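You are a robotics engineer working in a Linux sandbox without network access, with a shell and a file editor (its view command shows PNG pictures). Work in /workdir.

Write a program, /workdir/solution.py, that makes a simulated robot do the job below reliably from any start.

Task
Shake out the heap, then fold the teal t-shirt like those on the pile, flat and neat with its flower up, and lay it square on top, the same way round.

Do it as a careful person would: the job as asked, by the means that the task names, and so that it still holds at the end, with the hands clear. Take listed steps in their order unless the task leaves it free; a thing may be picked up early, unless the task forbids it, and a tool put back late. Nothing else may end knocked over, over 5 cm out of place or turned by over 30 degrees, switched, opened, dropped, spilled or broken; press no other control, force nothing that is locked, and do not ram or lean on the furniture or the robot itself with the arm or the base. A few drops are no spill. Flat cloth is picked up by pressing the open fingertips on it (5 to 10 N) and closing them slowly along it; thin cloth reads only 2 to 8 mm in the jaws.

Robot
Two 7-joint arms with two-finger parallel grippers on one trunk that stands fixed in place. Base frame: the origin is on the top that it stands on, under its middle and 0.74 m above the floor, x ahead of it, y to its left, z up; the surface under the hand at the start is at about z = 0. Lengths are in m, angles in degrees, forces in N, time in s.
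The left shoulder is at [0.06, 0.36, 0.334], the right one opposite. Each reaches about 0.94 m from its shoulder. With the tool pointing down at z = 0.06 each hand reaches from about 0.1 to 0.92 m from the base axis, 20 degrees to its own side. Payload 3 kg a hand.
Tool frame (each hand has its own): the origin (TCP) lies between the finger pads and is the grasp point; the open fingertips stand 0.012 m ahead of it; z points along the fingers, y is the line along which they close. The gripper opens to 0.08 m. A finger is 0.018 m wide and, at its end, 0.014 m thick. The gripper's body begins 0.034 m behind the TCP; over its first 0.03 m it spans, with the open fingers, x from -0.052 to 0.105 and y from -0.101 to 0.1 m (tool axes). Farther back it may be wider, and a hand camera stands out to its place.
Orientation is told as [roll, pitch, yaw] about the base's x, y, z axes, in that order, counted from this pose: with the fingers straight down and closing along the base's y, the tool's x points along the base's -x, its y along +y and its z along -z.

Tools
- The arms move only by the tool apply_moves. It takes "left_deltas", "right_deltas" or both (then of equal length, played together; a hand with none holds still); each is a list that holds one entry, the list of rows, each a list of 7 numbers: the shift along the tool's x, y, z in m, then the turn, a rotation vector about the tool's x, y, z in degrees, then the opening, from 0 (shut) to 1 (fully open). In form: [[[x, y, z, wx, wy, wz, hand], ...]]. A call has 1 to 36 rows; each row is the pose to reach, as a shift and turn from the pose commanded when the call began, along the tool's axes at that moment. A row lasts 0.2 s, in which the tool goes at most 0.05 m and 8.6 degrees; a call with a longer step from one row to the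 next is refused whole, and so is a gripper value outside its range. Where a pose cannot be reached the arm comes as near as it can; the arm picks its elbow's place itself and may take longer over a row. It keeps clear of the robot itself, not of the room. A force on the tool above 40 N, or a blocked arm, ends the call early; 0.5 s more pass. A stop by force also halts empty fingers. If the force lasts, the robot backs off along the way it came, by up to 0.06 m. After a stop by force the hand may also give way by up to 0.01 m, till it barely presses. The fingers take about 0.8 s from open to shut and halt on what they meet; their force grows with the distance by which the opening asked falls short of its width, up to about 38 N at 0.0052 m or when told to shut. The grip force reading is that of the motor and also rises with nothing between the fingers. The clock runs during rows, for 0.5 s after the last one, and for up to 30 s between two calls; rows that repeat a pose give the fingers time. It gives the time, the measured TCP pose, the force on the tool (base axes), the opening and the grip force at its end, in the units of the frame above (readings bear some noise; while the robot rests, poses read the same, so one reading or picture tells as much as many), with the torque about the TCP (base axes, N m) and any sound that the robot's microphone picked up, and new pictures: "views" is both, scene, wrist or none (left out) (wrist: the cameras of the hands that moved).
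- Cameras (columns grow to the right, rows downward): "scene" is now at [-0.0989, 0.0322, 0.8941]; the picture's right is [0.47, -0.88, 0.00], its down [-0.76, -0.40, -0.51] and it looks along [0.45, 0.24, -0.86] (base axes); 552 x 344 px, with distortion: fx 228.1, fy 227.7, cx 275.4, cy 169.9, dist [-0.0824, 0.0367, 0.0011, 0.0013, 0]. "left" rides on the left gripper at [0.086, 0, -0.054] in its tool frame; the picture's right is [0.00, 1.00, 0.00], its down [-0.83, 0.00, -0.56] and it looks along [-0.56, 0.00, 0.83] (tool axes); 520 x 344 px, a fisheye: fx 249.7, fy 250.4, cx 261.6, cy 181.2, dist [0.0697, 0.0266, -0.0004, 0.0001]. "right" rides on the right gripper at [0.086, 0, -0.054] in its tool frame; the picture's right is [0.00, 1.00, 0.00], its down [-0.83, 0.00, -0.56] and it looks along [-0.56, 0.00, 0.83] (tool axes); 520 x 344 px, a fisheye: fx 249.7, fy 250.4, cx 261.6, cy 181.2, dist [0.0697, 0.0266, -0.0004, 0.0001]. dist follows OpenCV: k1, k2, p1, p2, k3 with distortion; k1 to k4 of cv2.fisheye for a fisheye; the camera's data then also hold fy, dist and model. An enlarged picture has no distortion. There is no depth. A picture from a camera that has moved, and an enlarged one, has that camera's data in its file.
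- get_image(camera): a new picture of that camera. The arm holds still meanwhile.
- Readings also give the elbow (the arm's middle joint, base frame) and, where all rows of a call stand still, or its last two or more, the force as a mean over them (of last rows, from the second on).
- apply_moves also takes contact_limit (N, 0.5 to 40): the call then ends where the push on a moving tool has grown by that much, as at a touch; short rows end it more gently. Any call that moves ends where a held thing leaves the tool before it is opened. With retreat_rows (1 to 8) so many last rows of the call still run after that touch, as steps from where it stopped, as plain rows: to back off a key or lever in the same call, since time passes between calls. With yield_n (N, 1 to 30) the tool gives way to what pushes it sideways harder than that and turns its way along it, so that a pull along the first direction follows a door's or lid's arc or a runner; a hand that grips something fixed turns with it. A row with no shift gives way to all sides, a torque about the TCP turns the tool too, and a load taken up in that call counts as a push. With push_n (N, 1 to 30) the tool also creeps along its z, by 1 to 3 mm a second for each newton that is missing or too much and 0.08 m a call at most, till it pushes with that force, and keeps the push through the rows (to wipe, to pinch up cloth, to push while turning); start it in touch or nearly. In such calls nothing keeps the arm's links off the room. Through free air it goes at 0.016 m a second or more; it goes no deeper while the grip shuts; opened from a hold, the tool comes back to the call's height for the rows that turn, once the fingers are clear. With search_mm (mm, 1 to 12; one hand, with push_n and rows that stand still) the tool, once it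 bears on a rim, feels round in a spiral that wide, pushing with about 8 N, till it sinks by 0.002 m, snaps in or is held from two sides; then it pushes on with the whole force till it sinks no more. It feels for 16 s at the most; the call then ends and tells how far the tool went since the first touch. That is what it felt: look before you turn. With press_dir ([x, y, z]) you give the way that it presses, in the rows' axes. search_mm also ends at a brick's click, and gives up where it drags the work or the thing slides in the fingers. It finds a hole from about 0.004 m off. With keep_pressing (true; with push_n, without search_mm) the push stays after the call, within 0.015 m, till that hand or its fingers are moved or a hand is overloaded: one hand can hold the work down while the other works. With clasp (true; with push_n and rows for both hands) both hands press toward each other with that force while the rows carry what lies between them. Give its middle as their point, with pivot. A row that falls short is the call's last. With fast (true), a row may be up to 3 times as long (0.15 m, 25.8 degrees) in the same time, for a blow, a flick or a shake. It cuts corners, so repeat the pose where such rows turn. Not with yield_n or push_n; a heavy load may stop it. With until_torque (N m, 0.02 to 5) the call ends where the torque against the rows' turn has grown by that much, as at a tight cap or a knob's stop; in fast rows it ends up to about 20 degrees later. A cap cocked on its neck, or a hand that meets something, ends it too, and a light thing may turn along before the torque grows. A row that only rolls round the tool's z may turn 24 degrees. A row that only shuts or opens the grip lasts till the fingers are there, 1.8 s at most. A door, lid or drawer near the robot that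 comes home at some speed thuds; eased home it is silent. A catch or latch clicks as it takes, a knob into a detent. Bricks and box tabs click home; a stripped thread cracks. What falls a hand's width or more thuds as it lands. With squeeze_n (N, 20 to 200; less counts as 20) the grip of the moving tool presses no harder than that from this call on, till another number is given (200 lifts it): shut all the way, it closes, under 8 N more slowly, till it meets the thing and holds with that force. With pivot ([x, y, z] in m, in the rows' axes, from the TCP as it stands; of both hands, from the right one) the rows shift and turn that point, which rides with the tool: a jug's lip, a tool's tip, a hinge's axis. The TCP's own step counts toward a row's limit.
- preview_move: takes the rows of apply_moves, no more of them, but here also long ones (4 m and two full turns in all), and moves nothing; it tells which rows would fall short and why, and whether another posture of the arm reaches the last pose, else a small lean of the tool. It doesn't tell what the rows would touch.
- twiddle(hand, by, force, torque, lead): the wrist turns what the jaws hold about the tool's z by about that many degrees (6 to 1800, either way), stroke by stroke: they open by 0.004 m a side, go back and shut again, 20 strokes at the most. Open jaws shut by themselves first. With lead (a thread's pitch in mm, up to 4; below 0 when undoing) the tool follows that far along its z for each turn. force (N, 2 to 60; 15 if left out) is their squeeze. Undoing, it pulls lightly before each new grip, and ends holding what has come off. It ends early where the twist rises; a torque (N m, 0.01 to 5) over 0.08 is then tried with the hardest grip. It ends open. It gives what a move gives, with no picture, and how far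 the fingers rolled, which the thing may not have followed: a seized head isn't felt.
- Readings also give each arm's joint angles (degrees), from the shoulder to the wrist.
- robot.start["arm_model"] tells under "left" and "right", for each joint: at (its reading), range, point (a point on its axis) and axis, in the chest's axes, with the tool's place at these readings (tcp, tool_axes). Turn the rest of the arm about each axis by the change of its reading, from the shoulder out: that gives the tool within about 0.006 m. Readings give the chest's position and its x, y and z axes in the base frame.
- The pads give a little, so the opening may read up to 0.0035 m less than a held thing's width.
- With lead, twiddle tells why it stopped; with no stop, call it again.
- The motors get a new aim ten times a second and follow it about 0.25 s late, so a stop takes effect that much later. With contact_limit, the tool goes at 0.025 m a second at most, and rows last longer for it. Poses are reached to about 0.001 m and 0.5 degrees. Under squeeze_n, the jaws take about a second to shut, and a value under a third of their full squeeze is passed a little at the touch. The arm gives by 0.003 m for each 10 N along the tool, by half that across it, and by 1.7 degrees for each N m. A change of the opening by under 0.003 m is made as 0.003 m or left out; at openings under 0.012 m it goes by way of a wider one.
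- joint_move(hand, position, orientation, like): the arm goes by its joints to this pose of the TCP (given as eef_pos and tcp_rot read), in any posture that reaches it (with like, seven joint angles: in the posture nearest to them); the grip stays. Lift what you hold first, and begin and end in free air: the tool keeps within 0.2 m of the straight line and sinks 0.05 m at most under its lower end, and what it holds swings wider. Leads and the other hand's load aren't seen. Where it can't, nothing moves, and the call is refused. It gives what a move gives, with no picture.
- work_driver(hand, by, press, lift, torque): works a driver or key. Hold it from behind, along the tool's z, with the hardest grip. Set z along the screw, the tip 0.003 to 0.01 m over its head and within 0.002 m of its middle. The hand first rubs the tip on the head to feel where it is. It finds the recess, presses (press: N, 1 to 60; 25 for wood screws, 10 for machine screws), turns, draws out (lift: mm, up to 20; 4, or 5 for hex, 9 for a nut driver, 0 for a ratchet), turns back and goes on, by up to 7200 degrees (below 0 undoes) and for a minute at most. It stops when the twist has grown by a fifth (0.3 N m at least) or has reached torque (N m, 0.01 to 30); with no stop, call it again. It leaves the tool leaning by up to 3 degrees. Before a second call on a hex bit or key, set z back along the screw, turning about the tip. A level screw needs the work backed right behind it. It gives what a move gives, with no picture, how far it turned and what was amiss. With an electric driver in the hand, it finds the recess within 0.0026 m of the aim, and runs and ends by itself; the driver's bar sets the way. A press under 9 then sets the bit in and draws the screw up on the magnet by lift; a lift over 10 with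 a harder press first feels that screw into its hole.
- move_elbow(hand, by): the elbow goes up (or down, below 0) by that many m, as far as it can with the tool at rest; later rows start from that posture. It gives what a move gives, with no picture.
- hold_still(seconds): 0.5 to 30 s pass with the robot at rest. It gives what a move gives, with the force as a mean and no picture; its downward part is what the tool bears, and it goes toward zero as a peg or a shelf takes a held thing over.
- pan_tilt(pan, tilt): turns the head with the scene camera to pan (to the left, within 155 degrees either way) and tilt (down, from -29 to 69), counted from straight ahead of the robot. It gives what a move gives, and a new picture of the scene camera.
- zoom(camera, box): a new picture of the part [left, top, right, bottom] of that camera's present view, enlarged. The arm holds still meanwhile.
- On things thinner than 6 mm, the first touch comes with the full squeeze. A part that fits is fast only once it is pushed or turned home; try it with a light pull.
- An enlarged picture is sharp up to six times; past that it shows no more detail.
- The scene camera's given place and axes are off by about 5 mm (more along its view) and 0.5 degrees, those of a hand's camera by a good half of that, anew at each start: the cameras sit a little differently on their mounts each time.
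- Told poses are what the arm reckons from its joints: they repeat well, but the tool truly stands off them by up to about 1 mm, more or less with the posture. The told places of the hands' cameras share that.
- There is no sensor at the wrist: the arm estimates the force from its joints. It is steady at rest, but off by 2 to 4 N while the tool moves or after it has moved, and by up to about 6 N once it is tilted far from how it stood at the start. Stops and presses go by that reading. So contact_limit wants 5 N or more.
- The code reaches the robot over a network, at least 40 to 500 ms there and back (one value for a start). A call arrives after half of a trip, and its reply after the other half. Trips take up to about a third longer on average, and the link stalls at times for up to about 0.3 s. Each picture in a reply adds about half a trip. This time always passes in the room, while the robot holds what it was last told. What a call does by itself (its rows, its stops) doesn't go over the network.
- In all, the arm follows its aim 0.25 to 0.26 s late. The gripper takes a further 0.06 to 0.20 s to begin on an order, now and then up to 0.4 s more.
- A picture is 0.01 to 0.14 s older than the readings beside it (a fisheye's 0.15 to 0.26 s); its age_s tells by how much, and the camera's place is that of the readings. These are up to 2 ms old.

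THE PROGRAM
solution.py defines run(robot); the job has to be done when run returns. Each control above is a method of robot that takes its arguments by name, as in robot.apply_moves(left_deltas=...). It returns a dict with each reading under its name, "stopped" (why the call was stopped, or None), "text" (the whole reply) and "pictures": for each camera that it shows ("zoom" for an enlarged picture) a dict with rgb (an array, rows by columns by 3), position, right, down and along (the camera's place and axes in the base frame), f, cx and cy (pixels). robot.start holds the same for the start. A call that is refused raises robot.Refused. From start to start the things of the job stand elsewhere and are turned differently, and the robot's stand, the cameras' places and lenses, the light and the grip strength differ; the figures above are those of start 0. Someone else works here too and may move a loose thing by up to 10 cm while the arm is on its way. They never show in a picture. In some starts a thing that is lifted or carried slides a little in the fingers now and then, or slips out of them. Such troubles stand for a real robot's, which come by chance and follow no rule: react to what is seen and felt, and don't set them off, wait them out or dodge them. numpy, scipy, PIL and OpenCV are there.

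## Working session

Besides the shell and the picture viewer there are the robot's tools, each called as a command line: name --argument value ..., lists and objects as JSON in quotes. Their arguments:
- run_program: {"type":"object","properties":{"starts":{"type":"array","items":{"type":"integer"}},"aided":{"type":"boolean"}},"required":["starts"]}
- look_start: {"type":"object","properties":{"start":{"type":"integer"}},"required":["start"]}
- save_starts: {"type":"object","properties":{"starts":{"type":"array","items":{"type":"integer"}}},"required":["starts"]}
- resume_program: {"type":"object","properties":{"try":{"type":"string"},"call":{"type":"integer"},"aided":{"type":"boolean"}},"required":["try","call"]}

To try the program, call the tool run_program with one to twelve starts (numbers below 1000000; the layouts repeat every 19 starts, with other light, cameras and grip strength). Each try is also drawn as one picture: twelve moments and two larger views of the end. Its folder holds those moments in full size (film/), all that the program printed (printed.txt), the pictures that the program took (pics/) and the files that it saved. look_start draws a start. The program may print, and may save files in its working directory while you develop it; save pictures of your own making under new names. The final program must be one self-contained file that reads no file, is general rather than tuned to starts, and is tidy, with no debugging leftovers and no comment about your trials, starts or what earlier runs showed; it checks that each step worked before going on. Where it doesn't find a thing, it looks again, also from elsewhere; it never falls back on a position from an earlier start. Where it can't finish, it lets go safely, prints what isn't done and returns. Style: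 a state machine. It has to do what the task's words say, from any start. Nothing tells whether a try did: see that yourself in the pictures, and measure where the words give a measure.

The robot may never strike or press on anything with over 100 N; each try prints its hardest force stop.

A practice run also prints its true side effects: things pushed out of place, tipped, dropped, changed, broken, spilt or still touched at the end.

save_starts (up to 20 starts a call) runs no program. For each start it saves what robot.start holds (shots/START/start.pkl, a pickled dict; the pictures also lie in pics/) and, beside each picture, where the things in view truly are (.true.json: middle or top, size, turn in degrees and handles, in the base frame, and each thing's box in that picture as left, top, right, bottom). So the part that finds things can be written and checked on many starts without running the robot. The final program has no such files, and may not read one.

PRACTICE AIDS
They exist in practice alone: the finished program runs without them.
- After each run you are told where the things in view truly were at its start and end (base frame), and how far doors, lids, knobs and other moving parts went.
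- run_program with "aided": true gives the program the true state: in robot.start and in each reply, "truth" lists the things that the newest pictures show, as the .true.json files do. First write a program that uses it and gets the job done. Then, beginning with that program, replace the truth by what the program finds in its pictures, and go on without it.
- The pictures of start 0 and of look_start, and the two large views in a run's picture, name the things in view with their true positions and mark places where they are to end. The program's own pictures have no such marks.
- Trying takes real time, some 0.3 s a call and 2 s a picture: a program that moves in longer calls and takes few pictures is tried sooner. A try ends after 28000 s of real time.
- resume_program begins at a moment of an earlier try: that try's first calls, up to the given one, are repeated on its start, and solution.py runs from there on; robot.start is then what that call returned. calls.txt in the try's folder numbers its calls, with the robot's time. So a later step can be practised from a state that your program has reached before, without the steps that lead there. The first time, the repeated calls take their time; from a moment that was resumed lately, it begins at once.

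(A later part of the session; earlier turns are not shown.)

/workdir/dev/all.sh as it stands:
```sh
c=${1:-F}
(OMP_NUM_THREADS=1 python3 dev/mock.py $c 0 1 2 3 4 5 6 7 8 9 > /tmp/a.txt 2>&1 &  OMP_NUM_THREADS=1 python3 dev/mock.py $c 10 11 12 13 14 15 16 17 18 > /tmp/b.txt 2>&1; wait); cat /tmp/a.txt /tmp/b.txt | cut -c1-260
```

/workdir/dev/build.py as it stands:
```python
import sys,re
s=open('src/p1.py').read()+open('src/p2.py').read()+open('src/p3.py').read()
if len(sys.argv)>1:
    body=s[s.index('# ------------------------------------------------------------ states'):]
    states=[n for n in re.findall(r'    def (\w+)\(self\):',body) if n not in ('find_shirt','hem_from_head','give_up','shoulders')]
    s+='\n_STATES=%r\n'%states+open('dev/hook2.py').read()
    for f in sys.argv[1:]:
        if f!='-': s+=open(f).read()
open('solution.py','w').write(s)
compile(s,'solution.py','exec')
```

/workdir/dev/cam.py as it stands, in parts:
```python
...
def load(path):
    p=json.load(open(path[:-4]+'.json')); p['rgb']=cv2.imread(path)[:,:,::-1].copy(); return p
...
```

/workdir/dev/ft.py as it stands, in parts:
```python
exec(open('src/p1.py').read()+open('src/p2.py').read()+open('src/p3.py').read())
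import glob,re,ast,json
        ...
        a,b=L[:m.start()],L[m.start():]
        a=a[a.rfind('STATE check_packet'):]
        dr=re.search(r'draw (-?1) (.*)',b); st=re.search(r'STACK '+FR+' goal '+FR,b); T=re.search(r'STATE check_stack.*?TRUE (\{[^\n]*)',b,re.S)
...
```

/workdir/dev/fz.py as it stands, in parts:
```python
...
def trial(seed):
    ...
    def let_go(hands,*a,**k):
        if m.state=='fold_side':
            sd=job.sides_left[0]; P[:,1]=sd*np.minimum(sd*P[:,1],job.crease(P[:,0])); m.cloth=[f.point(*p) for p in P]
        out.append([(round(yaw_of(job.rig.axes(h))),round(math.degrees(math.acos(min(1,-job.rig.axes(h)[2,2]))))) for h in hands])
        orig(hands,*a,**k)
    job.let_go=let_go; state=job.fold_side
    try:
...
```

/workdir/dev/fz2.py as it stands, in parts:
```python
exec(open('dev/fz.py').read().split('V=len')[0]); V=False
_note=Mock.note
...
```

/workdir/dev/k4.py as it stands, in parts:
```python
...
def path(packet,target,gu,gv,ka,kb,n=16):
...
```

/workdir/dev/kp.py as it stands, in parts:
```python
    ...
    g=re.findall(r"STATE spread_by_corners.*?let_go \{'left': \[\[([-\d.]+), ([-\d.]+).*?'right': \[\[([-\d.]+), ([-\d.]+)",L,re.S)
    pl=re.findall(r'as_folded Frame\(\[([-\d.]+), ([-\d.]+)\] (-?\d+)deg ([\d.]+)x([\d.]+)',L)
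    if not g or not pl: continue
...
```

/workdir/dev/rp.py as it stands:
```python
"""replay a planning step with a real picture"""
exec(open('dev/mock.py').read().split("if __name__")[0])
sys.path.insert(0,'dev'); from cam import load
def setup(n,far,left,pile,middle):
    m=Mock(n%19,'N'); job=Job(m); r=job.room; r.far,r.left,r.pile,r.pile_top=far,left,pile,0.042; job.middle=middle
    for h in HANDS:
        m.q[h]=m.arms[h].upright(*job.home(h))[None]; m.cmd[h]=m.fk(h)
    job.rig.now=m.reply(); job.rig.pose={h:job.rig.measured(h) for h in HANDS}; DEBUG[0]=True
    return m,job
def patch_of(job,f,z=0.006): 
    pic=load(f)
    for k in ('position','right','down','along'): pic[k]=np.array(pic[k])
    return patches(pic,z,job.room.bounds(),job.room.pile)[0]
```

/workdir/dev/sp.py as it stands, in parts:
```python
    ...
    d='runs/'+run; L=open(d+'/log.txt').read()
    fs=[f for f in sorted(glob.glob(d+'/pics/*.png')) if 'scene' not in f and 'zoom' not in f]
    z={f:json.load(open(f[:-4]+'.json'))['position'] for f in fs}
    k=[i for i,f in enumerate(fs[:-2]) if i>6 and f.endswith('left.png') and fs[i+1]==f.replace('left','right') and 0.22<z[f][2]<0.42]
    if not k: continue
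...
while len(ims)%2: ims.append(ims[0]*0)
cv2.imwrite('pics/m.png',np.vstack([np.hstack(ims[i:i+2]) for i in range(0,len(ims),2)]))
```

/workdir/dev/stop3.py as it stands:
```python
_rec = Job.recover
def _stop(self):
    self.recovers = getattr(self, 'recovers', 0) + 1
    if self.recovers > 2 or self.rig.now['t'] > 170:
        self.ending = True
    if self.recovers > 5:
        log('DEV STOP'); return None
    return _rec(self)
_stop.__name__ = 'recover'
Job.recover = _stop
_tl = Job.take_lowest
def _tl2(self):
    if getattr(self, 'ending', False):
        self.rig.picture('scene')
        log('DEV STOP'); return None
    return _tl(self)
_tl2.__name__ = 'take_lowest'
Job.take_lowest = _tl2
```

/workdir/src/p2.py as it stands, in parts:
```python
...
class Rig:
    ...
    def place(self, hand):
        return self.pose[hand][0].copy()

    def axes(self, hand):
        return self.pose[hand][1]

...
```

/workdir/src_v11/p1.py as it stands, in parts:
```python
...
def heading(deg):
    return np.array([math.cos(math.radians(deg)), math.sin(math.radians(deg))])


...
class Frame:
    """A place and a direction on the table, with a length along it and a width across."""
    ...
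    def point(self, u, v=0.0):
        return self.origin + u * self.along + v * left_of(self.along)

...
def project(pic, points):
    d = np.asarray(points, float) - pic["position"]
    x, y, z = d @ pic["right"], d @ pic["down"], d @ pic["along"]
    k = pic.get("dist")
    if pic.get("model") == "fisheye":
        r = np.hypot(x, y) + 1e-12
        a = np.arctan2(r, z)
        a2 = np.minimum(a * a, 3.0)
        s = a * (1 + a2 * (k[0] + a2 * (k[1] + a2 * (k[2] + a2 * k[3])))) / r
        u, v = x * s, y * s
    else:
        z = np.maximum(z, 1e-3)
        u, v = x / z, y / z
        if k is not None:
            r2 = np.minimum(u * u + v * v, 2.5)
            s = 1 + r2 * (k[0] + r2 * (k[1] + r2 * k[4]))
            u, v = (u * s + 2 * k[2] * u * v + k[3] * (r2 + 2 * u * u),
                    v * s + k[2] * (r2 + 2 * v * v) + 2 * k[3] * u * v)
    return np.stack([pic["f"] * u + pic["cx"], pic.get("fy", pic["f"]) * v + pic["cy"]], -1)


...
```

```bash
cd /workdir; python3 - <<'E'
s=open('dev/fz.py').read()
s=s.replace("""        orig(hands,*a,**k)
""","""        if m.state=='fold_half':
            del out[:-1]; p0={h:job.rig.pose[h] for h in hands}; mv=job.rig.move; cnt=[0]
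            def move(*a,**k):
                mv(*a,**k); cnt[0]+=1
                if cnt[0]==1: out.append([('x %.2f zx %.2f>%.2f sw %.3f'%(p0[h][0][0],p0[h][1][0,2],job.rig.axes(h)[0,2],np.linalg.norm((job.rig.place(h)-p0[h][0])[:2]))) for h in hands])
            job.rig.move=move
        orig(hands,*a,**k)
""")
open('dev/fz.py','w').write(s)
E
(python3 dev/fz.py 0 20 > /tmp/t1.txt 2>&1 &  python3 dev/fz.py 20 40 > /tmp/t2.txt 2>&1; wait); cat /tmp/t1.txt /tmp/t2.txt | cut -c1-260
```

```text
0 16 ok [[(-101, 15), (-56, 51)], ['x 0.51 zx -0.26>0.09 sw 0.055', 'x 0.50 zx -0.47>-0.09 sw 0.055']] {'arms': 0.02, 'wall': 0.02, 'gnd': 0.005} 2
1 8 ok [[(-93, 20), (-63, 50)], ['x 0.43 zx -0.24>0.26 sw 0.055', 'x 0.41 zx -0.39>-0.01 sw 0.055']] {'arms': 0.02, 'wall': 0.02, 'gnd': 0.017} 1
2 15 ok [[(-104, 16), (-42, 37)], ['x 0.45 zx 0.14>0.60 sw 0.055', 'x 0.45 zx -0.27>0.17 sw 0.055']] {'arms': 0.021, 'wall': 0.017, 'gnd': 0.017} 2
3 15 ok [[(53, 27), (-49, 38)], ['x 0.47 zx 0.00>0.00 sw 0.028', 'x 0.44 zx -0.20>0.22 sw 0.055']] {'arms': 0.023, 'wall': 0.015, 'gnd': 0.012} 2
4 13 ok [[(77, 45), (106, 13)], ['x 0.53 zx -0.11>0.26 sw 0.055', 'x 0.55 zx -0.02>-0.02 sw 0.055']] {'arms': 0.023, 'wall': 0.015, 'gnd': 0.009} 1
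5 12 ok [[(-111, 6), (-66, 49)], ['x 0.56 zx -0.09>0.42 sw 0.055', 'x 0.52 zx -0.35>0.03 sw 0.055']] {'arms': 0.013, 'wall': 0.015, 'gnd': 0.011} 1
6 8 ok [[(-83, 5), (-38, 30)], ['x 0.42 zx 0.09>0.42 sw 0.055', 'x 0.44 zx -0.35>-0.03 sw 0.055']] {'arms': 0.02, 'wall': 0.022, 'gnd': 0.017} 2
7 17 ok [[(57, 45), (102, 14)], ['x 0.44 zx -0.33>0.07 sw 0.055', 'x 0.45 zx -0.03>0.46 sw 0.055']] {'arms': 0.022, 'wall': 0.012, 'gnd': 0.017} 1
8 13 ok [[(-100, 19), (-70, 45)], ['x 0.52 zx -0.21>-0.21 sw 0.055', 'x 0.53 zx -0.19>0.19 sw 0.055']] {'arms': 0.03, 'wall': 0.008, 'gnd': 0.014} 1
9 8 ok [[(63, 45), (108, 13)], ['x 0.42 zx -0.27>0.12 sw 0.055', 'x 0.45 zx -0.01>0.48 sw 0.055']] {'arms': 0.032, 'wall': 0.017, 'gnd': 0.017} 4
10 14 ok [[(-105, 15), (-60, 30)], ['x 0.53 zx -0.26>0.26 sw 0.055', 'x 0.54 zx -0.19>0.12 sw 0.055']] {'arms': 0.02, 'wall': 0.018, 'gnd': 0.013} 1
11 2 ok [[(-110, 12), (-65, 45)], ['x 0.55 zx -0.00>0.49 sw 0.055', 'x 0.52 zx -0.24>0.14 sw 0.055']] {'arms': 0.023, 'wall': 0.016, 'gnd': 0.013} 1
12 11 ok [[(-108, 17), (-62, 50)], ['x 0.52 zx -0.18>-0.18 sw 0.055', 'x 0.51 zx -0.39>-0.02 sw 0.055']] {'arms': 0.034, 'wall': 0.01, 'gnd': 0.021} 1
13 17 ok [[(37, 36), (99, 16)], ['x 0.46 zx -0.31>-0.01 sw 0.055', 'x 0.43 zx 0.12>0.45 sw 0.055']] {'arms': 0.013, 'wall': 0.012, 'gnd': 0.017} 3
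14 2 ok [[(-103, 18), (-73, 45)], ['x 0.53 zx -0.20>-0.20 sw 0.055', 'x 0.54 zx -0.15>0.22 sw 0.055']] {'arms': 0.028, 'wall': 0.017, 'gnd': 0.011} 0
15 17 ok [[(46, 45), (91, 16)], ['x 0.43 zx -0.45>-0.03 sw 0.055', 'x 0.45 zx 0.09>0.56 sw 0.055']] {'arms': 0.015, 'wall': 0.006, 'gnd': 0.017} 2
16 10 ok [[(-104, 15), (-41, 37)], ['x 0.50 zx -0.26>-0.26 sw 0.055', 'x 0.54 zx -0.27>0.16 sw 0.055']] {'arms': 0.026, 'wall': 0.023, 'gnd': 0.012} 3
17 14 ok [[(-110, 15), (-64, 35)], ['x 0.52 zx -0.26>0.25 sw 0.055', 'x 0.51 zx -0.30>0.15 sw 0.055']] {'arms': 0.038, 'wall': 0.019, 'gnd': 0.005} 1
18 16 ok [[(-99, 15), (-54, 36)], ['x 0.51 zx -0.26>-0.26 sw 0.055', 'x 0.53 zx -0.38>0.07 sw 0.055']] {'arms': 0.035, 'wall': 0.01, 'gnd': 0.006} 2
19 11 ok [[(72, 48), (103, 18)], ['x 0.52 zx -0.28>0.09 sw 0.055', 'x 0.51 zx -0.20>-0.20 sw 0.055']] {'arms': 0.038, 'wall': 0.017, 'gnd': 0.017} 0
20 16 ok [[(-91, 15), (-46, 45)], ['x 0.51 zx -0.26>0.09 sw 0.055', 'x 0.52 zx -0.44>-0.03 sw 0.055']] {'arms': 0.041, 'wall': 0.018, 'gnd': 0.008} 2
21 5 ok [[(77, 47), (107, 17)], ['x 0.52 zx -0.22>0.15 sw 0.055', 'x 0.52 zx -0.18>-0.18 sw 0.055']] {'arms': 0.027, 'wall': 0.014, 'gnd': 0.017} 2
22 14 ok [[(-91, 15), (-44, 37)], ['x 0.51 zx -0.26>0.26 sw 0.055', 'x 0.54 zx -0.25>0.18 sw 0.055']] {'arms': 0.032, 'wall': 0.027, 'gnd': 0.005} 2
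23 0 ok [[(-103, 18), (-58, 45)], ['x 0.51 zx -0.20>-0.20 sw 0.055', 'x 0.51 zx -0.32>-0.20 sw 0.055']] {'arms': 0.02, 'wall': 0.017, 'gnd': 0.021} 1
24 7 ok [[(-105, 15), (-59, 35)], ['x 0.53 zx -0.26>0.26 sw 0.055', 'x 0.52 zx -0.34>0.11 sw 0.055']] {'arms': 0.019, 'wall': 0.015, 'gnd': 0.017} 3
25 9 ok [[(-97, 5), (-66, 54)], ['x 0.54 zx -0.09>0.42 sw 0.055', 'x 0.49 zx -0.45>-0.09 sw 0.055']] {'arms': 0.022, 'wall': 0.024, 'gnd': 0.006} 1
26 16 ok [[(-101, 15), (-56, 36)], ['x 0.50 zx -0.26>-0.09 sw 0.055', 'x 0.51 zx -0.37>0.09 sw 0.055']] {'arms': 0.024, 'wall': 0.018, 'gnd': 0.006} 2
27 0 ok [[(-84, 15), (-54, 36)], ['x 0.51 zx -0.26>-0.09 sw 0.055', 'x 0.51 zx -0.38>-0.08 sw 0.055']] {'arms': 0.022, 'wall': 0.023, 'gnd': 0.017} 1
28 12 ok [[(-112, 15), (-51, 30)], ['x 0.54 zx -0.26>0.25 sw 0.055', 'x 0.55 zx -0.25>0.06 sw 0.055']] {'arms': 0.024, 'wall': 0.013, 'gnd': 0.006} 1
29 17 ok [[(53, 39), (-65, 45)], ['x 0.47 zx -0.16>0.25 sw 0.055', 'x 0.43 zx -0.24>0.14 sw 0.055']] {'arms': 0.035, 'wall': 0.015, 'gnd': 0.008} 2
30 2 ok [[(-86, 15), (-41, 38)], ['x 0.50 zx -0.26>0.09 sw 0.055', 'x 0.51 zx -0.47>-0.17 sw 0.055']] {'arms': 0.041, 'wall': 0.016, 'gnd': 0.03} 0
31 10 ok [[(-103, 15), (-56, 40)], ['x 0.52 zx -0.26>0.26 sw 0.055', 'x 0.54 zx -0.13>0.14 sw 0.055']] {'arms': 0.027, 'wall': 0.022, 'gnd': 0.005} 2
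32 16 ok [[(-103, 15), (-57, 36)], ['x 0.51 zx -0.26>-0.09 sw 0.055', 'x 0.53 zx -0.35>0.10 sw 0.055']] {'arms': 0.028, 'wall': 0.013, 'gnd': 0.008} 2
33 16 ok [[(-104, 15), (-59, 30)], ['x 0.54 zx -0.26>0.26 sw 0.055', 'x 0.54 zx -0.19>0.11 sw 0.055']] {'arms': 0.018, 'wall': 0.013, 'gnd': 0.017} 3
34 1 ok [[(74, 52), (105, 17)], ['x 0.51 zx -0.36>-0.00 sw 0.055', 'x 0.51 zx -0.19>-0.19 sw 0.055']] {'arms': 0.035, 'wall': 0.014, 'gnd': 0.021} 1
35 1 ok [[(54, 30), (84, 5)], ['x 0.55 zx -0.23>0.08 sw 0.041', 'x 0.53 zx -0.09>0.26 sw 0.055']] {'arms': 0.023, 'wall': 0.015, 'gnd': 0.011} 0
36 7 ok [[(-103, 15), (-57, 30)], ['x 0.53 zx -0.26>0.26 sw 0.055', 'x 0.54 zx -0.21>0.10 sw 0.055']] {'arms': 0.021, 'wall': 0.015, 'gnd': 0.017} 2
37 3 ok [[(57, 45), (103, 18)], ['x 0.52 zx -0.33>-0.20 sw 0.055', 'x 0.50 zx -0.20>-0.20 sw 0.055']] {'arms': 0.021, 'wall': 0.017, 'gnd': 0.021} 2
38 4 ok [[(-99, 16), (-52, 39)], ['x 0.42 zx 0.12>0.29 sw 0.055', 'x 0.45 zx -0.17>0.24 sw 0.055']] {'arms': 0.035, 'wall': 0.018, 'gnd': 0.009} 3
39 18 ok [[(-104, 18), (-59, 50)], ['x 0.50 zx -0.19>-0.19 sw 0.055', 'x 0.51 zx -0.43>-0.05 sw 0.055']] {'arms': 0.028, 'wall': 0.021, 'gnd': 0.021} 0
```

```bash
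cd /workdir; sh dev/all.sh F 2>&1 | cut -c1-200 | tail -22; for c in S T U V R; do python3 dev/mock.py $c 3 2>&1 | tail -1 | cut -c1-200; done; python3 dev/build.py dev/stop3.py dev/trace.py
```

```text
   release tow [('left', [0.155, 0.704, 0.072], -20, 31)]
8 F turned 4 6 ok t=282 calls=145 middle=0.00 top=0.042 {'arms': (0.018, 'spread_by_hem'), 'wall': (-0.008, 'survey'), 'q6': (4.334, 'spread_by_hem'), 'gnd': (0.011, 'fold_half'), 'own': (0.043, 'fold
   release tow [('left', [0.248, 0.333, 0.072], 9, 48)]
9 F turned 4 9 ok t=284 calls=149 middle=-0.14 top=0.042 {'arms': (0.025, 'turn_over'), 'wall': (0.018, 'fold_side'), 'q6': (6.233, 'fold_side'), 'gnd': (0.005, 'spread_by_sleeves'), 'own': (0.04, 'fo
   release tow [('left', [0.253, 0.279, 0.072], 4, 43)]
10 F turned 4 10 ok t=289 calls=150 middle=-0.20 top=0.042 {'arms': (0.026, 'fold_side'), 'wall': (0.022, 'fold_side'), 'q6': (-1.498, 'fold_side'), 'gnd': (0.005, 'fold_side'), 'own': (0.045, 'turn_o
   release tow [('left', [0.248, 0.659, 0.072], 14, 17)]
11 F turned 4 8 ok t=276 calls=146 middle=0.00 top=0.042 {'arms': (0.017, 'fold_side'), 'wall': (0.019, 'fold_side'), 'q6': (8.988, 'fold_side'), 'gnd': (0.01, 'fold_half'), 'own': (0.069, 'turn_over'
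   release tow [('left', [0.215, 0.304, 0.072], 7, 48)]
12 F turned 4 8 ok t=281 calls=147 middle=-0.15 top=0.042 {'arms': (0.026, 'fold_side'), 'wall': (0.015, 'turn_over'), 'q6': (1.512, 'fold_side'), 'gnd': (0.005, 'fold_side'), 'own': (0.018, 'fold_sid
   release tow [('left', [0.177, 0.703, 0.072], -25, 17)]
13 F turned 4 7 ok t=275 calls=145 middle=0.00 top=0.042 {'arms': (0.016, 'fold_side'), 'wall': (0.018, 'fold_side'), 'q6': (9.0, 'survey'), 'gnd': (0.013, 'fold_side'), 'own': (0.069, 'turn_over')}
   release tow [('left', [0.222, 0.289, 0.072], 1, 47)]
14 F turned 4 10 ok t=286 calls=149 middle=-0.16 top=0.042 {'arms': (0.02, 'fold_side'), 'wall': (0.018, 'fold_side'), 'q6': (3.45, 'fold_side'), 'gnd': (0.005, 'turn_over'), 'own': (0.055, 'turn_over
   release tow [('left', [0.196, 0.712, 0.065], -26, 46)]
15 F turned 4 7 ok t=284 calls=150 middle=0.00 top=0.042 {'arms': (0.019, 'spread_by_hem'), 'wall': (0.017, 'fold_side'), 'q6': (6.62, 'fold_side'), 'gnd': (0.011, 'fold_half'), 'own': (0.059, 'turn_o
   release tow [('left', [0.22, 0.263, 0.072], -4, 47)]
16 F turned 4 9 ok t=284 calls=147 middle=-0.20 top=0.042 {'arms': (0.024, 'fold_side'), 'wall': (0.018, 'fold_side'), 'q6': (-0.894, 'fold_side'), 'gnd': (0.005, 'spread_by_hem'), 'own': (0.047, 'tur
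   release tow [('left', [0.163, 0.709, 0.072], -7, 46)]
17 F turned 4 5 ok t=274 calls=143 middle=0.00 top=0.042 {'arms': (0.022, 'turn_over'), 'wall': (0.016, 'survey'), 'q6': (4.395, 'fold_side'), 'gnd': (0.017, 'fold_side'), 'own': (0.052, 'turn_over')}
   release tow [('left', [0.274, 0.65, 0.072], 6, 17)]
18 F turned 4 10 ok t=278 calls=146 middle=0.00 top=0.042 {'arms': (0.025, 'spread_by_hem'), 'wall': (0.018, 'fold_side'), 'q6': (5.156, 'spread_by_hem'), 'gnd': (0.01, 'fold_half'), 'own': (0.063, 't
3 S  3 5 ok t=218 calls=119 middle=0.00 top=0.042 {'arms': (0.025, 'fold_side'), 'wall': (0.019, 'fold_side'), 'q6': (9.0, 'survey'), 'gnd': (0.012, 'fold_side'), 'own': (0.05, 'spread_by_hem')}
3 T  3 3 ok t=212 calls=116 middle=0.00 top=0.042 {'arms': (0.017, 'fold_side'), 'wall': (0.013, 'spread_by_hem'), 'q6': (4.12, 'spread_by_hem'), 'gnd': (0.012, 'fold_side'), 'own': (0.107, 'fold_half
3 U TROUBLE in spread_by_shoulders there is no room to pinch the sleeves ['spread_by_shoulders:1384', 'lay_anew:1296', 'best:904']
3 V  3 4 ok t=214 calls=117 middle=0.00 top=0.042 {'arms': (0.025, 'fold_side'), 'wall': (0.019, 'fold_side'), 'q6': (5.512, 'spread_by_hem'), 'gnd': (0.012, 'fold_side'), 'own': (0.097, 'check_packet
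3 R  5 7 ok t=277 calls=147 middle=0.00 top=0.042 {'arms': (0.025, 'fold_side'), 'wall': (0.019, 'fold_side'), 'q6': (9.0, 'survey'), 'gnd': (0.012, 'fold_side'), 'own': (0.096, 'spread_by_shoulders')
```

run_program --starts '[100,101,102,103,104,105,108,110,111,114,116,118]' --aided true

```text
start 100: the program ran to its end; ended at 345 s after 162 calls; force stops 0; side effects: tee is still touched; picture: runs/045_start100/film.png
truly, at the start (base frame, m): teal t-shirt middle [0.209, 0.087, 0.035], its own corners (two of the hem, then the upper outer ends) [[0.202, 0.043, 0.001], [0.182, 0.093, 0.002], [0.199, 0.203, 0.001], [0.267, 0.047, 0.001]], the middle of its top edge [0.21, 0.117, 0.056], 18% lying open; purple cloth middle [0.518, 0.683, 0.016], its own corners [[0.483, 0.795, 0.001], [0.429, 0.661, 0.013], [0.491, 0.526, 0.022], [0.628, 0.707, 0.001]], 37% lying open; folded teal t-shirt middle [0.259, 0.552, 0.031], turned -75.0 degrees; folded teal t-shirt middle [0.269, 0.564, 0.01], turned -77.0 degrees
truly, at the end (base frame, m): teal t-shirt middle [0.458, -0.01, 0.555], its own corners (two of the hem, then the upper outer ends) [[0.518, -0.008, 0.639], [0.492, -0.067, 0.368], [0.506, -0.071, 0.466], [0.461, 0.004, 0.593]], the middle of its top edge [0.534, -0.016, 0.647], 12% lying open; window handle middle [0.779, -0.094, 0.587], turned to 0.0 degrees (shut 0.0, open 90.0)
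truly, parts that move: window handle turns from 0 (shut) to 90 (open) degrees: 0 at the start, 0 to 0 on the way, 0 at the end
check_stack: the packet does not lie smooth and square on the pile
The shirt lies folded on the pile.

start 101: the program ran to its end; ended at 549 s after 201 calls; force stops 0; side effects: tee is still touched; picture: runs/045_start101/film.png
truly, at the start (base frame, m): teal t-shirt middle [0.212, -0.191, 0.032], its own corners (two of the hem, then the upper outer ends) [[0.133, -0.195, 0.001], [0.205, -0.186, 0.001], [0.261, -0.289, 0.001], [0.157, -0.114, 0.001]], the middle of its top edge [0.296, -0.213, 0.005], 20% lying open
truly, at the end (base frame, m): teal t-shirt middle [0.446, -0.149, 0.505], its own corners (two of the hem, then the upper outer ends) [[0.378, -0.159, 0.29], [0.462, -0.181, 0.308], [0.451, -0.14, 0.617], [0.442, -0.103, 0.414]], the middle of its top edge [0.482, -0.08, 0.633], 11% lying open; purple cloth middle [0.518, 0.383, 0.016], its own corners [[0.483, 0.495, 0.001], [0.429, 0.361, 0.013], [0.491, 0.226, 0.022], [0.628, 0.407, 0.001]], 37% lying open; window handle middle [0.779, -0.394, 0.587], turned to 0.0 degrees (shut 0.0, open 90.0); folded teal t-shirt middle [0.2, 0.158, 0.031], turned -92.0 degrees; folded teal t-shirt middle [0.213, 0.163, 0.01], turned -98.0 degrees
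truly, parts that move: window handle turns from 0 (shut) to 90 (open) degrees: 0 at the start, 0 to 0 on the way, 0 at the end
check_stack: the packet does not lie smooth and square on the pile
The shirt lies folded on the pile.

start 102: the program ran to its end; ended at 405 s after 187 calls; force stops 0; side effects: tee is still touched; picture: runs/045_start102/film.png
truly, at the start (base frame, m): teal t-shirt middle [0.212, -0.191, 0.032], its own corners (two of the hem, then the upper outer ends) [[0.133, -0.195, 0.001], [0.205, -0.186, 0.001], [0.261, -0.289, 0.001], [0.157, -0.114, 0.001]], the middle of its top edge [0.296, -0.213, 0.005], 20% lying open
truly, at the end (base frame, m): teal t-shirt middle [0.446, -0.196, 0.517], its own corners (two of the hem, then the upper outer ends) [[0.418, -0.265, 0.303], [0.454, -0.171, 0.347], [0.489, -0.178, 0.664], [0.408, -0.165, 0.4]], the middle of its top edge [0.513, -0.152, 0.603], 11% lying open; purple cloth middle [0.518, 0.383, 0.016], its own corners [[0.483, 0.495, 0.001], [0.429, 0.361, 0.013], [0.491, 0.226, 0.022], [0.628, 0.407, 0.001]], 37% lying open; window handle middle [0.779, -0.394, 0.587], turned to 0.0 degrees (shut 0.0, open 90.0); folded teal t-shirt middle [0.212, 0.151, 0.031], turned -72.0 degrees; folded teal t-shirt middle [0.221, 0.161, 0.01], turned -75.0 degrees
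truly, parts that move: window handle turns from 0 (shut) to 90 (open) degrees: 0 at the start, 0 to 0 on the way, 0 at the end
check_stack: the packet does not lie smooth and square on the pile
The shirt lies folded on the pile.

start 103: the program ran to its end; ended at 293 s after 146 calls; force stops 0; side effects: tee is still touched; picture: runs/045_start103/film.png
truly, at the start (base frame, m): teal t-shirt middle [0.106, 0.091, 0.032], its own corners (two of the hem, then the upper outer ends) [[0.185, 0.095, 0.001], [0.113, 0.086, 0.001], [0.057, 0.189, 0.001], [0.161, 0.014, 0.001]], the middle of its top edge [0.022, 0.113, 0.005], 21% lying open; folded teal t-shirt middle [0.181, 0.567, 0.031], turned -86.0 degrees; purple cloth middle [0.417, 0.684, 0.016], its own corners [[0.383, 0.796, 0.001], [0.329, 0.661, 0.013], [0.391, 0.526, 0.022], [0.528, 0.707, 0.001]], 37% lying open; folded teal t-shirt middle [0.193, 0.573, 0.01], turned -89.0 degrees
truly, at the end (base frame, m): teal t-shirt middle [0.365, 0.002, 0.522], its own corners (two of the hem, then the upper outer ends) [[0.364, 0.068, 0.317], [0.353, -0.047, 0.353], [0.402, -0.014, 0.622], [0.385, 0.005, 0.446]], the middle of its top edge [0.425, -0.006, 0.616], 11% lying open; window handle middle [0.679, -0.093, 0.587], turned to 0.0 degrees (shut 0.0, open 90.0)
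truly, parts that move: window handle turns from 0 (shut) to 90 (open) degrees: 0 at the start, 0 to 0 on the way, 0 at the end
check_stack: the packet does not lie smooth and square on the pile
The shirt lies folded on the pile.

start 104: the program ran to its end; ended at 354 s after 155 calls; force stops 0; side effects: tee is still touched; picture: runs/045_start104/film.png
truly, at the start (base frame, m): teal t-shirt middle [0.212, -0.191, 0.032], its own corners (two of the hem, then the upper outer ends) [[0.133, -0.195, 0.001], [0.205, -0.186, 0.001], [0.262, -0.289, 0.001], [0.157, -0.114, 0.001]], the middle of its top edge [0.296, -0.213, 0.005], 20% lying open
truly, at the end (base frame, m): teal t-shirt middle [0.455, -0.125, 0.59], its own corners (two of the hem, then the upper outer ends) [[0.5, -0.066, 0.585], [0.52, -0.081, 0.595], [0.524, -0.127, 0.588], [0.491, -0.083, 0.609]], the middle of its top edge [0.531, -0.06, 0.61], 14% lying open; purple cloth middle [0.517, 0.384, 0.016], its own corners [[0.483, 0.496, 0.001], [0.429, 0.361, 0.013], [0.491, 0.226, 0.022], [0.628, 0.407, 0.001]], 37% lying open; folded teal t-shirt middle [0.245, 0.2, 0.031], turned -106.0 degrees; folded teal t-shirt middle [0.255, 0.201, 0.01], turned -108.0 degrees; window handle middle [0.779, -0.393, 0.587], turned to 0.0 degrees (shut 0.0, open 90.0)
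truly, parts that move: window handle turns from 0 (shut) to 90 (open) degrees: 0 at the start, 0 to 0 on the way, 0 at the end
check_packet: the packet is not of the pile's size
The shirt lies folded on the pile.

start 105: the program ran to its end; ended at 350 s after 143 calls; force stops 0; side effects: tee is still touched; picture: runs/045_start105/film.png
truly, at the start (base frame, m): teal t-shirt middle [0.209, -0.187, 0.035], its own corners (two of the hem, then the upper outer ends) [[0.216, -0.143, 0.001], [0.236, -0.193, 0.002], [0.219, -0.302, 0.001], [0.151, -0.147, 0.001]], the middle of its top edge [0.208, -0.216, 0.056], 18% lying open
truly, at the end (base frame, m): teal t-shirt middle [0.452, -0.181, 0.55], its own corners (two of the hem, then the upper outer ends) [[0.51, -0.13, 0.605], [0.479, -0.212, 0.343], [0.499, -0.214, 0.469], [0.456, -0.165, 0.551]], the middle of its top edge [0.528, -0.114, 0.615], 12% lying open; purple cloth middle [0.517, 0.384, 0.016], its own corners [[0.483, 0.496, 0.001], [0.429, 0.361, 0.013], [0.491, 0.226, 0.022], [0.628, 0.407, 0.001]], 37% lying open; window handle middle [0.779, -0.393, 0.587], turned to 0.0 degrees (shut 0.0, open 90.0); folded teal t-shirt middle [0.223, 0.153, 0.031], turned -111.0 degrees; folded teal t-shirt middle [0.233, 0.157, 0.01], turned -114.0 degrees
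truly, parts that move: window handle turns from 0 (shut) to 90 (open) degrees: 0 at the start, 0 to 0 on the way, 0 at the end
check_packet: the packet is not square
The shirt lies folded on the pile.

start 108: the program ran to its end; ended at 439 s after 193 calls; force stops 0; side effects: tee is still touched; picture: runs/045_start108/film.png
truly, at the start (base frame, m): teal t-shirt middle [0.212, 0.109, 0.032], its own corners (two of the hem, then the upper outer ends) [[0.133, 0.105, 0.001], [0.205, 0.114, 0.001], [0.261, 0.011, 0.001], [0.157, 0.186, 0.001]], the middle of its top edge [0.296, 0.087, 0.005], 20% lying open; purple cloth middle [0.518, 0.683, 0.016], its own corners [[0.483, 0.795, 0.001], [0.429, 0.661, 0.013], [0.491, 0.526, 0.022], [0.628, 0.707, 0.001]], 37% lying open; folded teal t-shirt middle [0.183, 0.562, 0.031], turned -95.0 degrees; folded teal t-shirt middle [0.193, 0.56, 0.01], turned -98.0 degrees
truly, at the end (base frame, m): teal t-shirt middle [0.46, -0.001, 0.516], its own corners (two of the hem, then the upper outer ends) [[0.467, 0.054, 0.306], [0.482, -0.023, 0.315], [0.482, -0.016, 0.632], [0.508, 0.039, 0.468]], the middle of its top edge [0.495, -0.055, 0.643], 10% lying open; window handle middle [0.779, -0.094, 0.587], turned to 0.0 degrees (shut 0.0, open 90.0)
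truly, parts that move: window handle turns from 0 (shut) to 90 (open) degrees: 0 at the start, 0 to 0 on the way, 0 at the end
take_lowest: the lowest tip was not caught
check_stack: the packet does not lie smooth and square on the pile
The shirt lies folded on the pile.

start 110: the program ran to its end; ended at 325 s after 157 calls; force stops 0; side effects: tee is still touched; picture: runs/045_start110/film.png
truly, at the start (base frame, m): teal t-shirt middle [0.106, 0.091, 0.032], its own corners (two of the hem, then the upper outer ends) [[0.185, 0.095, 0.001], [0.113, 0.086, 0.001], [0.057, 0.189, 0.001], [0.161, 0.014, 0.001]], the middle of its top edge [0.022, 0.113, 0.005], 21% lying open; purple cloth middle [0.417, 0.684, 0.016], its own corners [[0.383, 0.796, 0.001], [0.329, 0.661, 0.013], [0.391, 0.526, 0.022], [0.528, 0.707, 0.001]], 37% lying open; folded teal t-shirt middle [0.106, 0.573, 0.031], turned -121.0 degrees; folded teal t-shirt middle [0.115, 0.576, 0.01], turned -123.0 degrees
truly, at the end (base frame, m): teal t-shirt middle [0.378, -0.005, 0.513], its own corners (two of the hem, then the upper outer ends) [[0.381, -0.044, 0.341], [0.381, 0.061, 0.309], [0.368, -0.056, 0.414], [0.399, -0.016, 0.622]], the middle of its top edge [0.421, -0.042, 0.595], 11% lying open; window handle middle [0.679, -0.093, 0.587], turned to 0.0 degrees (shut 0.0, open 90.0)
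truly, parts that move: window handle turns from 0 (shut) to 90 (open) degrees: 0 at the start, 0 to 0 on the way, 0 at the end
check_stack: the packet does not lie smooth and square on the pile
The shirt lies folded on the pile.

start 111: the program ran to its end; ended at 217 s after 100 calls; force stops 0; side effects: tee is still touched; picture: runs/045_start111/film.png
truly, at the start (base frame, m): teal t-shirt middle [0.212, -0.191, 0.032], its own corners (two of the hem, then the upper outer ends) [[0.133, -0.195, 0.001], [0.205, -0.186, 0.001], [0.262, -0.289, 0.001], [0.157, -0.114, 0.001]], the middle of its top edge [0.296, -0.213, 0.005], 20% lying open; folded teal t-shirt middle [0.233, 0.139, 0.031], turned -97.0 degrees; folded teal t-shirt middle [0.243, 0.136, 0.01], turned -99.0 degrees
truly, at the end (base frame, m): teal t-shirt middle [0.458, -0.185, 0.404], its own corners (two of the hem, then the upper outer ends) [[0.457, -0.178, 0.604], [0.494, -0.132, 0.44], [0.481, -0.234, 0.202], [0.494, -0.119, 0.307]], the middle of its top edge [0.495, -0.154, 0.248], 8% lying open; window handle middle [0.779, -0.393, 0.587], turned to 0.0 degrees (shut 0.0, open 90.0)
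truly, parts that move: window handle turns from 0 (shut) to 90 (open) degrees: 0 at the start, 0 to 0 on the way, 0 at the end
spread_by_hem: there is no room to lay the shirt out
The shirt lies folded on the pile.

start 114: the program ran to its end; ended at 296 s after 149 calls; force stops 0; side effects: tee is still touched; picture: runs/045_start114/film.png
truly, at the start (base frame, m): teal t-shirt middle [0.209, 0.113, 0.035], its own corners (two of the hem, then the upper outer ends) [[0.216, 0.157, 0.001], [0.236, 0.107, 0.002], [0.219, -0.002, 0.001], [0.151, 0.153, 0.001]], the middle of its top edge [0.208, 0.084, 0.056], 18% lying open; folded teal t-shirt middle [0.163, 0.562, 0.031], turned -107.0 degrees; folded teal t-shirt middle [0.172, 0.563, 0.01], turned -110.0 degrees
truly, at the end (base frame, m): teal t-shirt middle [0.443, -0.006, 0.544], its own corners (two of the hem, then the upper outer ends) [[0.409, 0.005, 0.384], [0.456, -0.089, 0.367], [0.459, -0.003, 0.441], [0.44, -0.008, 0.603]], the middle of its top edge [0.483, 0.054, 0.556], 13% lying open; window handle middle [0.779, -0.093, 0.587], turned to 0.0 degrees (shut 0.0, open 90.0)
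truly, parts that move: window handle turns from 0 (shut) to 90 (open) degrees: 0 at the start, 0 to 0 on the way, 0 at the end
spread_by_corners: a move was stopped (stopped in row 13 (right hand): the held thing left the tool; the commanded pose is now the measured one)
check_packet: the packet is not of the pile's size
The shirt lies folded on the pile.

start 116: the program ran to its end; ended at 394 s after 170 calls; force stops 0; side effects: none; picture: runs/045_start116/film.png
truly, at the start (base frame, m): teal t-shirt middle [0.209, 0.113, 0.035], its own corners (two of the hem, then the upper outer ends) [[0.216, 0.157, 0.001], [0.236, 0.107, 0.002], [0.219, -0.003, 0.001], [0.151, 0.153, 0.001]], the middle of its top edge [0.208, 0.083, 0.056], 18% lying open; folded teal t-shirt middle [0.226, 0.519, 0.031], turned -84.0 degrees; folded teal t-shirt middle [0.238, 0.527, 0.01], turned -87.0 degrees; purple cloth middle [0.518, 0.683, 0.016], its own corners [[0.483, 0.795, 0.001], [0.429, 0.661, 0.013], [0.491, 0.526, 0.022], [0.628, 0.707, 0.001]], 37% lying open; window handle middle [0.779, -0.094, 0.587], turned to 0.0 degrees (shut 0.0, open 90.0)
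truly, at the end (base frame, m): teal t-shirt middle [0.211, 0.528, 0.054], its own corners (two of the hem, then the upper outer ends) [[0.301, 0.592, 0.051], [0.291, 0.497, 0.054], [0.259, 0.56, 0.047], [0.186, 0.623, 0.029]], the middle of its top edge [0.313, 0.561, 0.048], 28% lying open; folded teal t-shirt middle [0.225, 0.515, 0.031], turned -84.0 degrees; folded teal t-shirt middle [0.238, 0.526, 0.01], turned -87.0 degrees
truly, parts that move: window handle turns from 0 (shut) to 90 (open) degrees: 0 at the start, 0 to 0 on the way, 0 at the end
The shirt lies folded on the pile.

start 118: the program ran to its end; ended at 225 s after 101 calls; force stops 0; side effects: tee is still touched; picture: runs/045_start118/film.png
truly, at the start (base frame, m): teal t-shirt middle [0.109, 0.113, 0.035], its own corners (two of the hem, then the upper outer ends) [[0.116, 0.157, 0.001], [0.136, 0.107, 0.002], [0.119, -0.002, 0.001], [0.051, 0.153, 0.001]], the middle of its top edge [0.108, 0.083, 0.056], 18% lying open; purple cloth middle [0.417, 0.684, 0.016], its own corners [[0.383, 0.796, 0.001], [0.329, 0.661, 0.013], [0.391, 0.526, 0.022], [0.528, 0.707, 0.001]], 37% lying open; folded teal t-shirt middle [0.12, 0.566, 0.031], turned -100.0 degrees; folded teal t-shirt middle [0.13, 0.563, 0.01], turned -102.0 degrees
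truly, at the end (base frame, m): teal t-shirt middle [0.348, 0.007, 0.513], its own corners (two of the hem, then the upper outer ends) [[0.356, 0.034, 0.355], [0.295, 0.022, 0.315], [0.369, -0.044, 0.412], [0.379, 0.057, 0.492]], the middle of its top edge [0.415, -0.024, 0.575], 12% lying open; window handle middle [0.679, -0.093, 0.587], turned to 0.0 degrees (shut 0.0, open 90.0)
truly, parts that move: window handle turns from 0 (shut) to 90 (open) degrees: 0 at the start, 0 to 0 on the way, 0 at the end
examine: the hem does not come to lie open
The shirt lies folded on the pile.
```

```bash
cd /workdir; for r in runs/045_*; do echo "== $r $(grep -E '^STATE' $r/log.txt | tail -1)"; grep -E "^   (draw|STACK)|PRINT" $r/log.txt | awk '!s[$0]++' | sed -E 's/^   draw (-?1) \[(\[\[[^]]*\], -?[0-9]+\]).*(\[\[[^]]*\], -?[0-9]+\])\]$/   draw \1 \2 .. \3/' | cut -c1-170; done; python3 dev/td.py runs/045_*
```

```text
== runs/045_start100 STATE hang after call 158 wall 2171
   draw 1 [[0.431, 0.166], -16] .. [[0.212, 0.675], 13]
   STACK Frame([0.222, 0.609] 27deg 0.221x0.173) goal Frame([0.161, 0.52] 16deg 0.221x0.173) misfit 0.112
   draw -1 [[0.256, 0.53], -3] .. [[0.197, 0.457], -10]
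   STACK Frame([0.152, 0.518] 13deg 0.221x0.173) goal Frame([0.161, 0.52] 16deg 0.221x0.173) misfit 0.013
PRINT check_stack: the packet does not lie smooth and square on the pile
PRINT The shirt lies folded on the pile.
== runs/045_start101 STATE hang after call 197 wall 3771
   draw 1 [[0.39, -0.036], -3] .. [[0.203, 0.329], -12]
   STACK Frame([0.183, 0.238] 13deg 0.218x0.198) goal Frame([0.106, 0.184] -7deg 0.218x0.198) misfit 0.146
   draw -1 [[0.209, 0.148], -6] .. [[0.122, 0.104], -20]
   STACK Frame([0.102, 0.223] -14deg 0.218x0.198) goal Frame([0.106, 0.184] -7deg 0.218x0.198) misfit 0.039
   draw -1 [[0.116, 0.124], 2] .. [[0.116, 0.101], 7]
   STACK Frame([0.087, 0.195] -9deg 0.218x0.198) goal Frame([0.106, 0.184] -7deg 0.218x0.198) misfit 0.024
PRINT check_stack: the packet does not lie smooth and square on the pile
PRINT The shirt lies folded on the pile.
== runs/045_start102 STATE hang after call 183 wall 2501
   draw 1 [[0.412, -0.079], -5] .. [[0.153, 0.279], 11]
   STACK Frame([0.183, 0.211] 41deg 0.216x0.177) goal Frame([0.115, 0.119] 18deg 0.216x0.177) misfit 0.159
   draw -1 [[0.228, 0.144], -8] .. [[0.153, 0.06], -23]
   STACK Frame([0.093, 0.136] 22deg 0.216x0.177) goal Frame([0.115, 0.119] 18deg 0.216x0.177) misfit 0.039
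PRINT check_stack: the packet does not lie smooth and square on the pile
PRINT The shirt lies folded on the pile.
== runs/045_start103 STATE hang after call 142 wall 1956
   draw 1 [[0.406, 0.209], -11] .. [[0.147, 0.708], 14]
   STACK Frame([0.135, 0.642] 16deg 0.229x0.179) goal Frame([0.069, 0.56] 4deg 0.229x0.179) misfit 0.123
   draw -1 [[0.165, 0.552], -2] .. [[0.109, 0.482], -5]
   STACK Frame([0.058, 0.546] 12deg 0.229x0.179) goal Frame([0.069, 0.56] 4deg 0.229x0.179) misfit 0.025
PRINT check_stack: the packet does not lie smooth and square on the pile
PRINT The shirt lies folded on the pile.
== runs/045_start104 STATE hang after call 151 wall 2279
PRINT check_packet: the packet is not of the pile's size
PRINT The shirt lies folded on the pile.
== runs/045_start105 STATE hang after call 139 wall 2296
PRINT check_packet: the packet is not square
PRINT The shirt lies folded on the pile.
== runs/045_start108 STATE hang after call 189 wall 2834
PRINT take_lowest: the lowest tip was not caught
   draw 1 [[0.404, 0.161], -13] .. [[0.177, 0.7], -7]
   STACK Frame([0.164, 0.641] 14deg 0.219x0.173) goal Frame([0.08, 0.575] -4deg 0.219x0.173) misfit 0.144
   draw -1 [[0.179, 0.557], -4] .. [[0.098, 0.496], -11]
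   STACK Frame([0.068, 0.557] 4deg 0.219x0.173) goal Frame([0.08, 0.575] -4deg 0.219x0.173) misfit 0.025
PRINT check_stack: the packet does not lie smooth and square on the pile
PRINT The shirt lies folded on the pile.
== runs/045_start110 STATE hang after call 153 wall 2114
   draw 1 [[0.36, 0.173], -16] .. [[0.159, 0.713], -17]
   STACK Frame([0.11, 0.654] -13deg 0.219x0.188) goal Frame([0.014, 0.63] -31deg 0.219x0.188) misfit 0.139
   draw -1 [[0.089, 0.564], -5] .. [[-0.005, 0.554], -15]
   STACK Frame([-0.002, 0.635] -25deg 0.219x0.188) goal Frame([0.014, 0.63] -31deg 0.219x0.188) misfit 0.027
PRINT check_stack: the packet does not lie smooth and square on the pile
PRINT The shirt lies folded on the pile.
== runs/045_start111 STATE hang after call 96 wall 1551
PRINT spread_by_hem: there is no room to lay the shirt out
PRINT The shirt lies folded on the pile.
== runs/045_start114 STATE hang after call 145 wall 2220
PRINT spread_by_corners: a move was stopped (stopped in row 13 (right hand): the held thing left the tool; the commanded pose is now the measured one)
PRINT check_packet: the packet is not of the pile's size
PRINT The shirt lies folded on the pile.
== runs/045_start116 STATE check_stack after call 167 wall 2484
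   draw 1 [[0.424, 0.116], -8] .. [[0.194, 0.661], 2]
   STACK Frame([0.201, 0.588] 21deg 0.215x0.189) goal Frame([0.125, 0.51] 6deg 0.215x0.189) misfit 0.129
   draw -1 [[0.231, 0.503], -5] .. [[0.156, 0.44], -16]
   STACK Frame([0.109, 0.507] 9deg 0.215x0.189) goal Frame([0.125, 0.51] 6deg 0.215x0.189) misfit 0.023
PRINT The shirt lies folded on the pile.
== runs/045_start118 STATE hang after call 97 wall 1616
PRINT examine: the hem does not come to lie open
PRINT The shirt lies folded on the pile.
045_start100 tow l tilt 17 pile  31 held [ 21. 106.] FR RR RL FL [[112, 57], [71, 38], [80, 1], [126, 30]] top 0.083 neck [185.  13.]  0.112
045_start100 nudge l tilt 44 pile  31 held [-104.  -73.] FR RR RL FL [[-11, 11], [-54, -41], [-5, -70], [32, -18]] top 0.080 neck [ 85. -61.]  0.013
045_start101 tow l tilt 56 pile  -8 held [-24. 158.] FR RR RL FL [[112, 89], [59, 137], [9, 120], [49, 69]] top 0.082 neck [156. 133.]  0.146
045_start101 nudge l tilt 31 pile  -7 held [-74. -74.] FR RR RL FL [[29, 33], [-33, 16], [-25, 63], [24, 35]] top 0.072 neck [104.  24.]  0.039
045_start101 nudge l tilt 31 pile  -2 held [-82. -60.] FR RR RL FL [[36, 21], [-40, 9], [-31, 64], [20, 32]] top 0.072 neck [98. 13.]  0.024
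045_start102 tow l tilt 55 pile  18 held [-17. 140.] FR RR RL FL [[128, 91], [81, 156], [29, 113], [80, 61]] top 0.075 neck [178. 134.]  0.159
045_start102 nudge l tilt 31 pile  18 held [-84. -68.] FR RR RL FL [[10, 24], [-17, 54], [-37, 27], [-14, 16]] top 0.076 neck [96. 41.]  0.039
045_start103 tow l tilt 31 pile   4 held [-23. 143.] FR RR RL FL [[98, 92], [62, 121], [40, 93], [66, 58]] top 0.071 neck [176. 107.]  0.123
045_start103 nudge l tilt 47 pile   7 held [-68. -58.] FR RR RL FL [[34, 23], [-4, 29], [-21, 34], [3, -1]] top 0.077 neck [109.  27.]  0.025
045_start108 tow l tilt 17 pile  -5 held [-18. 137.] FR RR RL FL [[297, 139], [26, 307], [-113, -88], [66, 53]] top 0.077 neck [169. 119.]  0.144
045_start108 nudge l tilt 46 pile  -3 held [-73. -57.] FR RR RL FL [[23, 29], [-5, 36], [-31, 25], [6, -4]] top 0.088 neck [100.  14.]  0.025
045_start110 tow l tilt 31 pile -31 held [-27. 147.] FR RR RL FL [[100, 79], [65, 142], [1, 111], [58, 51]] top 0.074 neck [150. 110.]  0.139
045_start110 nudge l tilt 31 pile -30 held [-84. -67.] FR RR RL FL [[15, 11], [-22, 28], [-44, 26], [-1, 0]] top 0.082 neck [90. 16.]  0.027
045_start116 tow l tilt 17 pile   6 held [-17. 145.] FR RR RL FL [[124, 86], [80, 125], [37, 115], [78, 59]] top 0.080 neck [171. 133.]  0.129
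045_start116 nudge l tilt 50 pile   6 held [-76. -67.] FR RR RL FL [[12, 14], [-17, 26], [-39, 21], [-1, -3]] top 0.076 neck [92. 37.]  0.023
```

```bash
cd /workdir; cat > dev/st.py <<'E'
# stack views of runs, in the pile's frame: st.py run...
import sys,glob,json,re,numpy as np,cv2,math
sys.path.insert(0,'dev'); from cam import load
exec(open('src/p1.py').read())
rows=[]
for run in sys.argv[1:]:
    d='runs/'+run; L=open(d+'/log.txt').read()
    g=[float(x) for x in re.findall(r'STACK .* goal Frame\(\[([-\d.]+), ([-\d.]+)\] (-?\d+)deg ([\d.]+)x([\d.]+)',L)[0]]
    G=Frame(np.array(g[:2]),heading(g[2]),g[3],g[4]); n=len({l for l in L.split('\n') if 'STACK' in l})
    fs=[f for f in sorted(glob.glob(d+'/pics/*.png')) if 'scene' not in f and 'zoom' not in f]
    P=[]
    for f in fs:
        p=load(f)
        for k in ('position','right','down','along'): p[k]=np.array(p[k])
        P.append((f,p))
    k=max(i for i in range(7,len(fs)-1) if fs[i].endswith('left.png') and fs[i+1]==fs[i].replace('left','right') and 0.22<P[i][1]['position'][2]<0.42)
    ims=[]
    for j,(f,p) in enumerate([P[k+2]]+P[k+4:k+4+n]):
        F=G
        if j==0:
            a=[float(x) for x in re.findall(r'as_folded Frame\(\[([-\d.]+), ([-\d.]+)\] (-?\d+)deg',L.split('STATE check_packet')[-1])[0]]; F=Frame(np.array(a[:2]),heading(a[2]),g[3],g[4])
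        us,vs=np.meshgrid(np.linspace(0.33,-0.07,400),np.linspace(0.2,-0.15,350),indexing='ij')
        W=np.insert(F.point(us[...,None],vs[...,None]),2,0.05 if j else 0.02,axis=-1); px=project(p,W).astype(np.float32)
        im=cv2.remap(p['rgb'],px[...,0],px[...,1],cv2.INTER_CUBIC)[...,::-1].astype(np.float32); im=np.clip(255*(im/np.percentile(im,99))**0.9,0,255).astype(np.uint8).copy()
        cv2.rectangle(im,(int(200-g[4]*500),int(330-g[3]*1000)),(int(200+g[4]*500),330),(0,0,255),1)
        cv2.putText(im,f[9:].replace('pics/',''),(3,394),0,.45,(0,0,255),1); ims.append(im)
    ims=(ims+[ims[0]*0]*3)[:3] if len(ims)<=3 else [ims[0],ims[1],ims[-1]]
    rows.append(np.hstack(ims))
while len(rows)%2: rows.append(rows[0]*0)
cv2.imwrite('pics/m.png',np.vstack([np.hstack(rows[i:i+2]) for i in range(0,len(rows),2)]))
E
python3 dev/st.py 045_start100 045_start101 045_start102 045_start103 045_start108 045_start110 045_start116 044_start93
```

```text
(no output)
```

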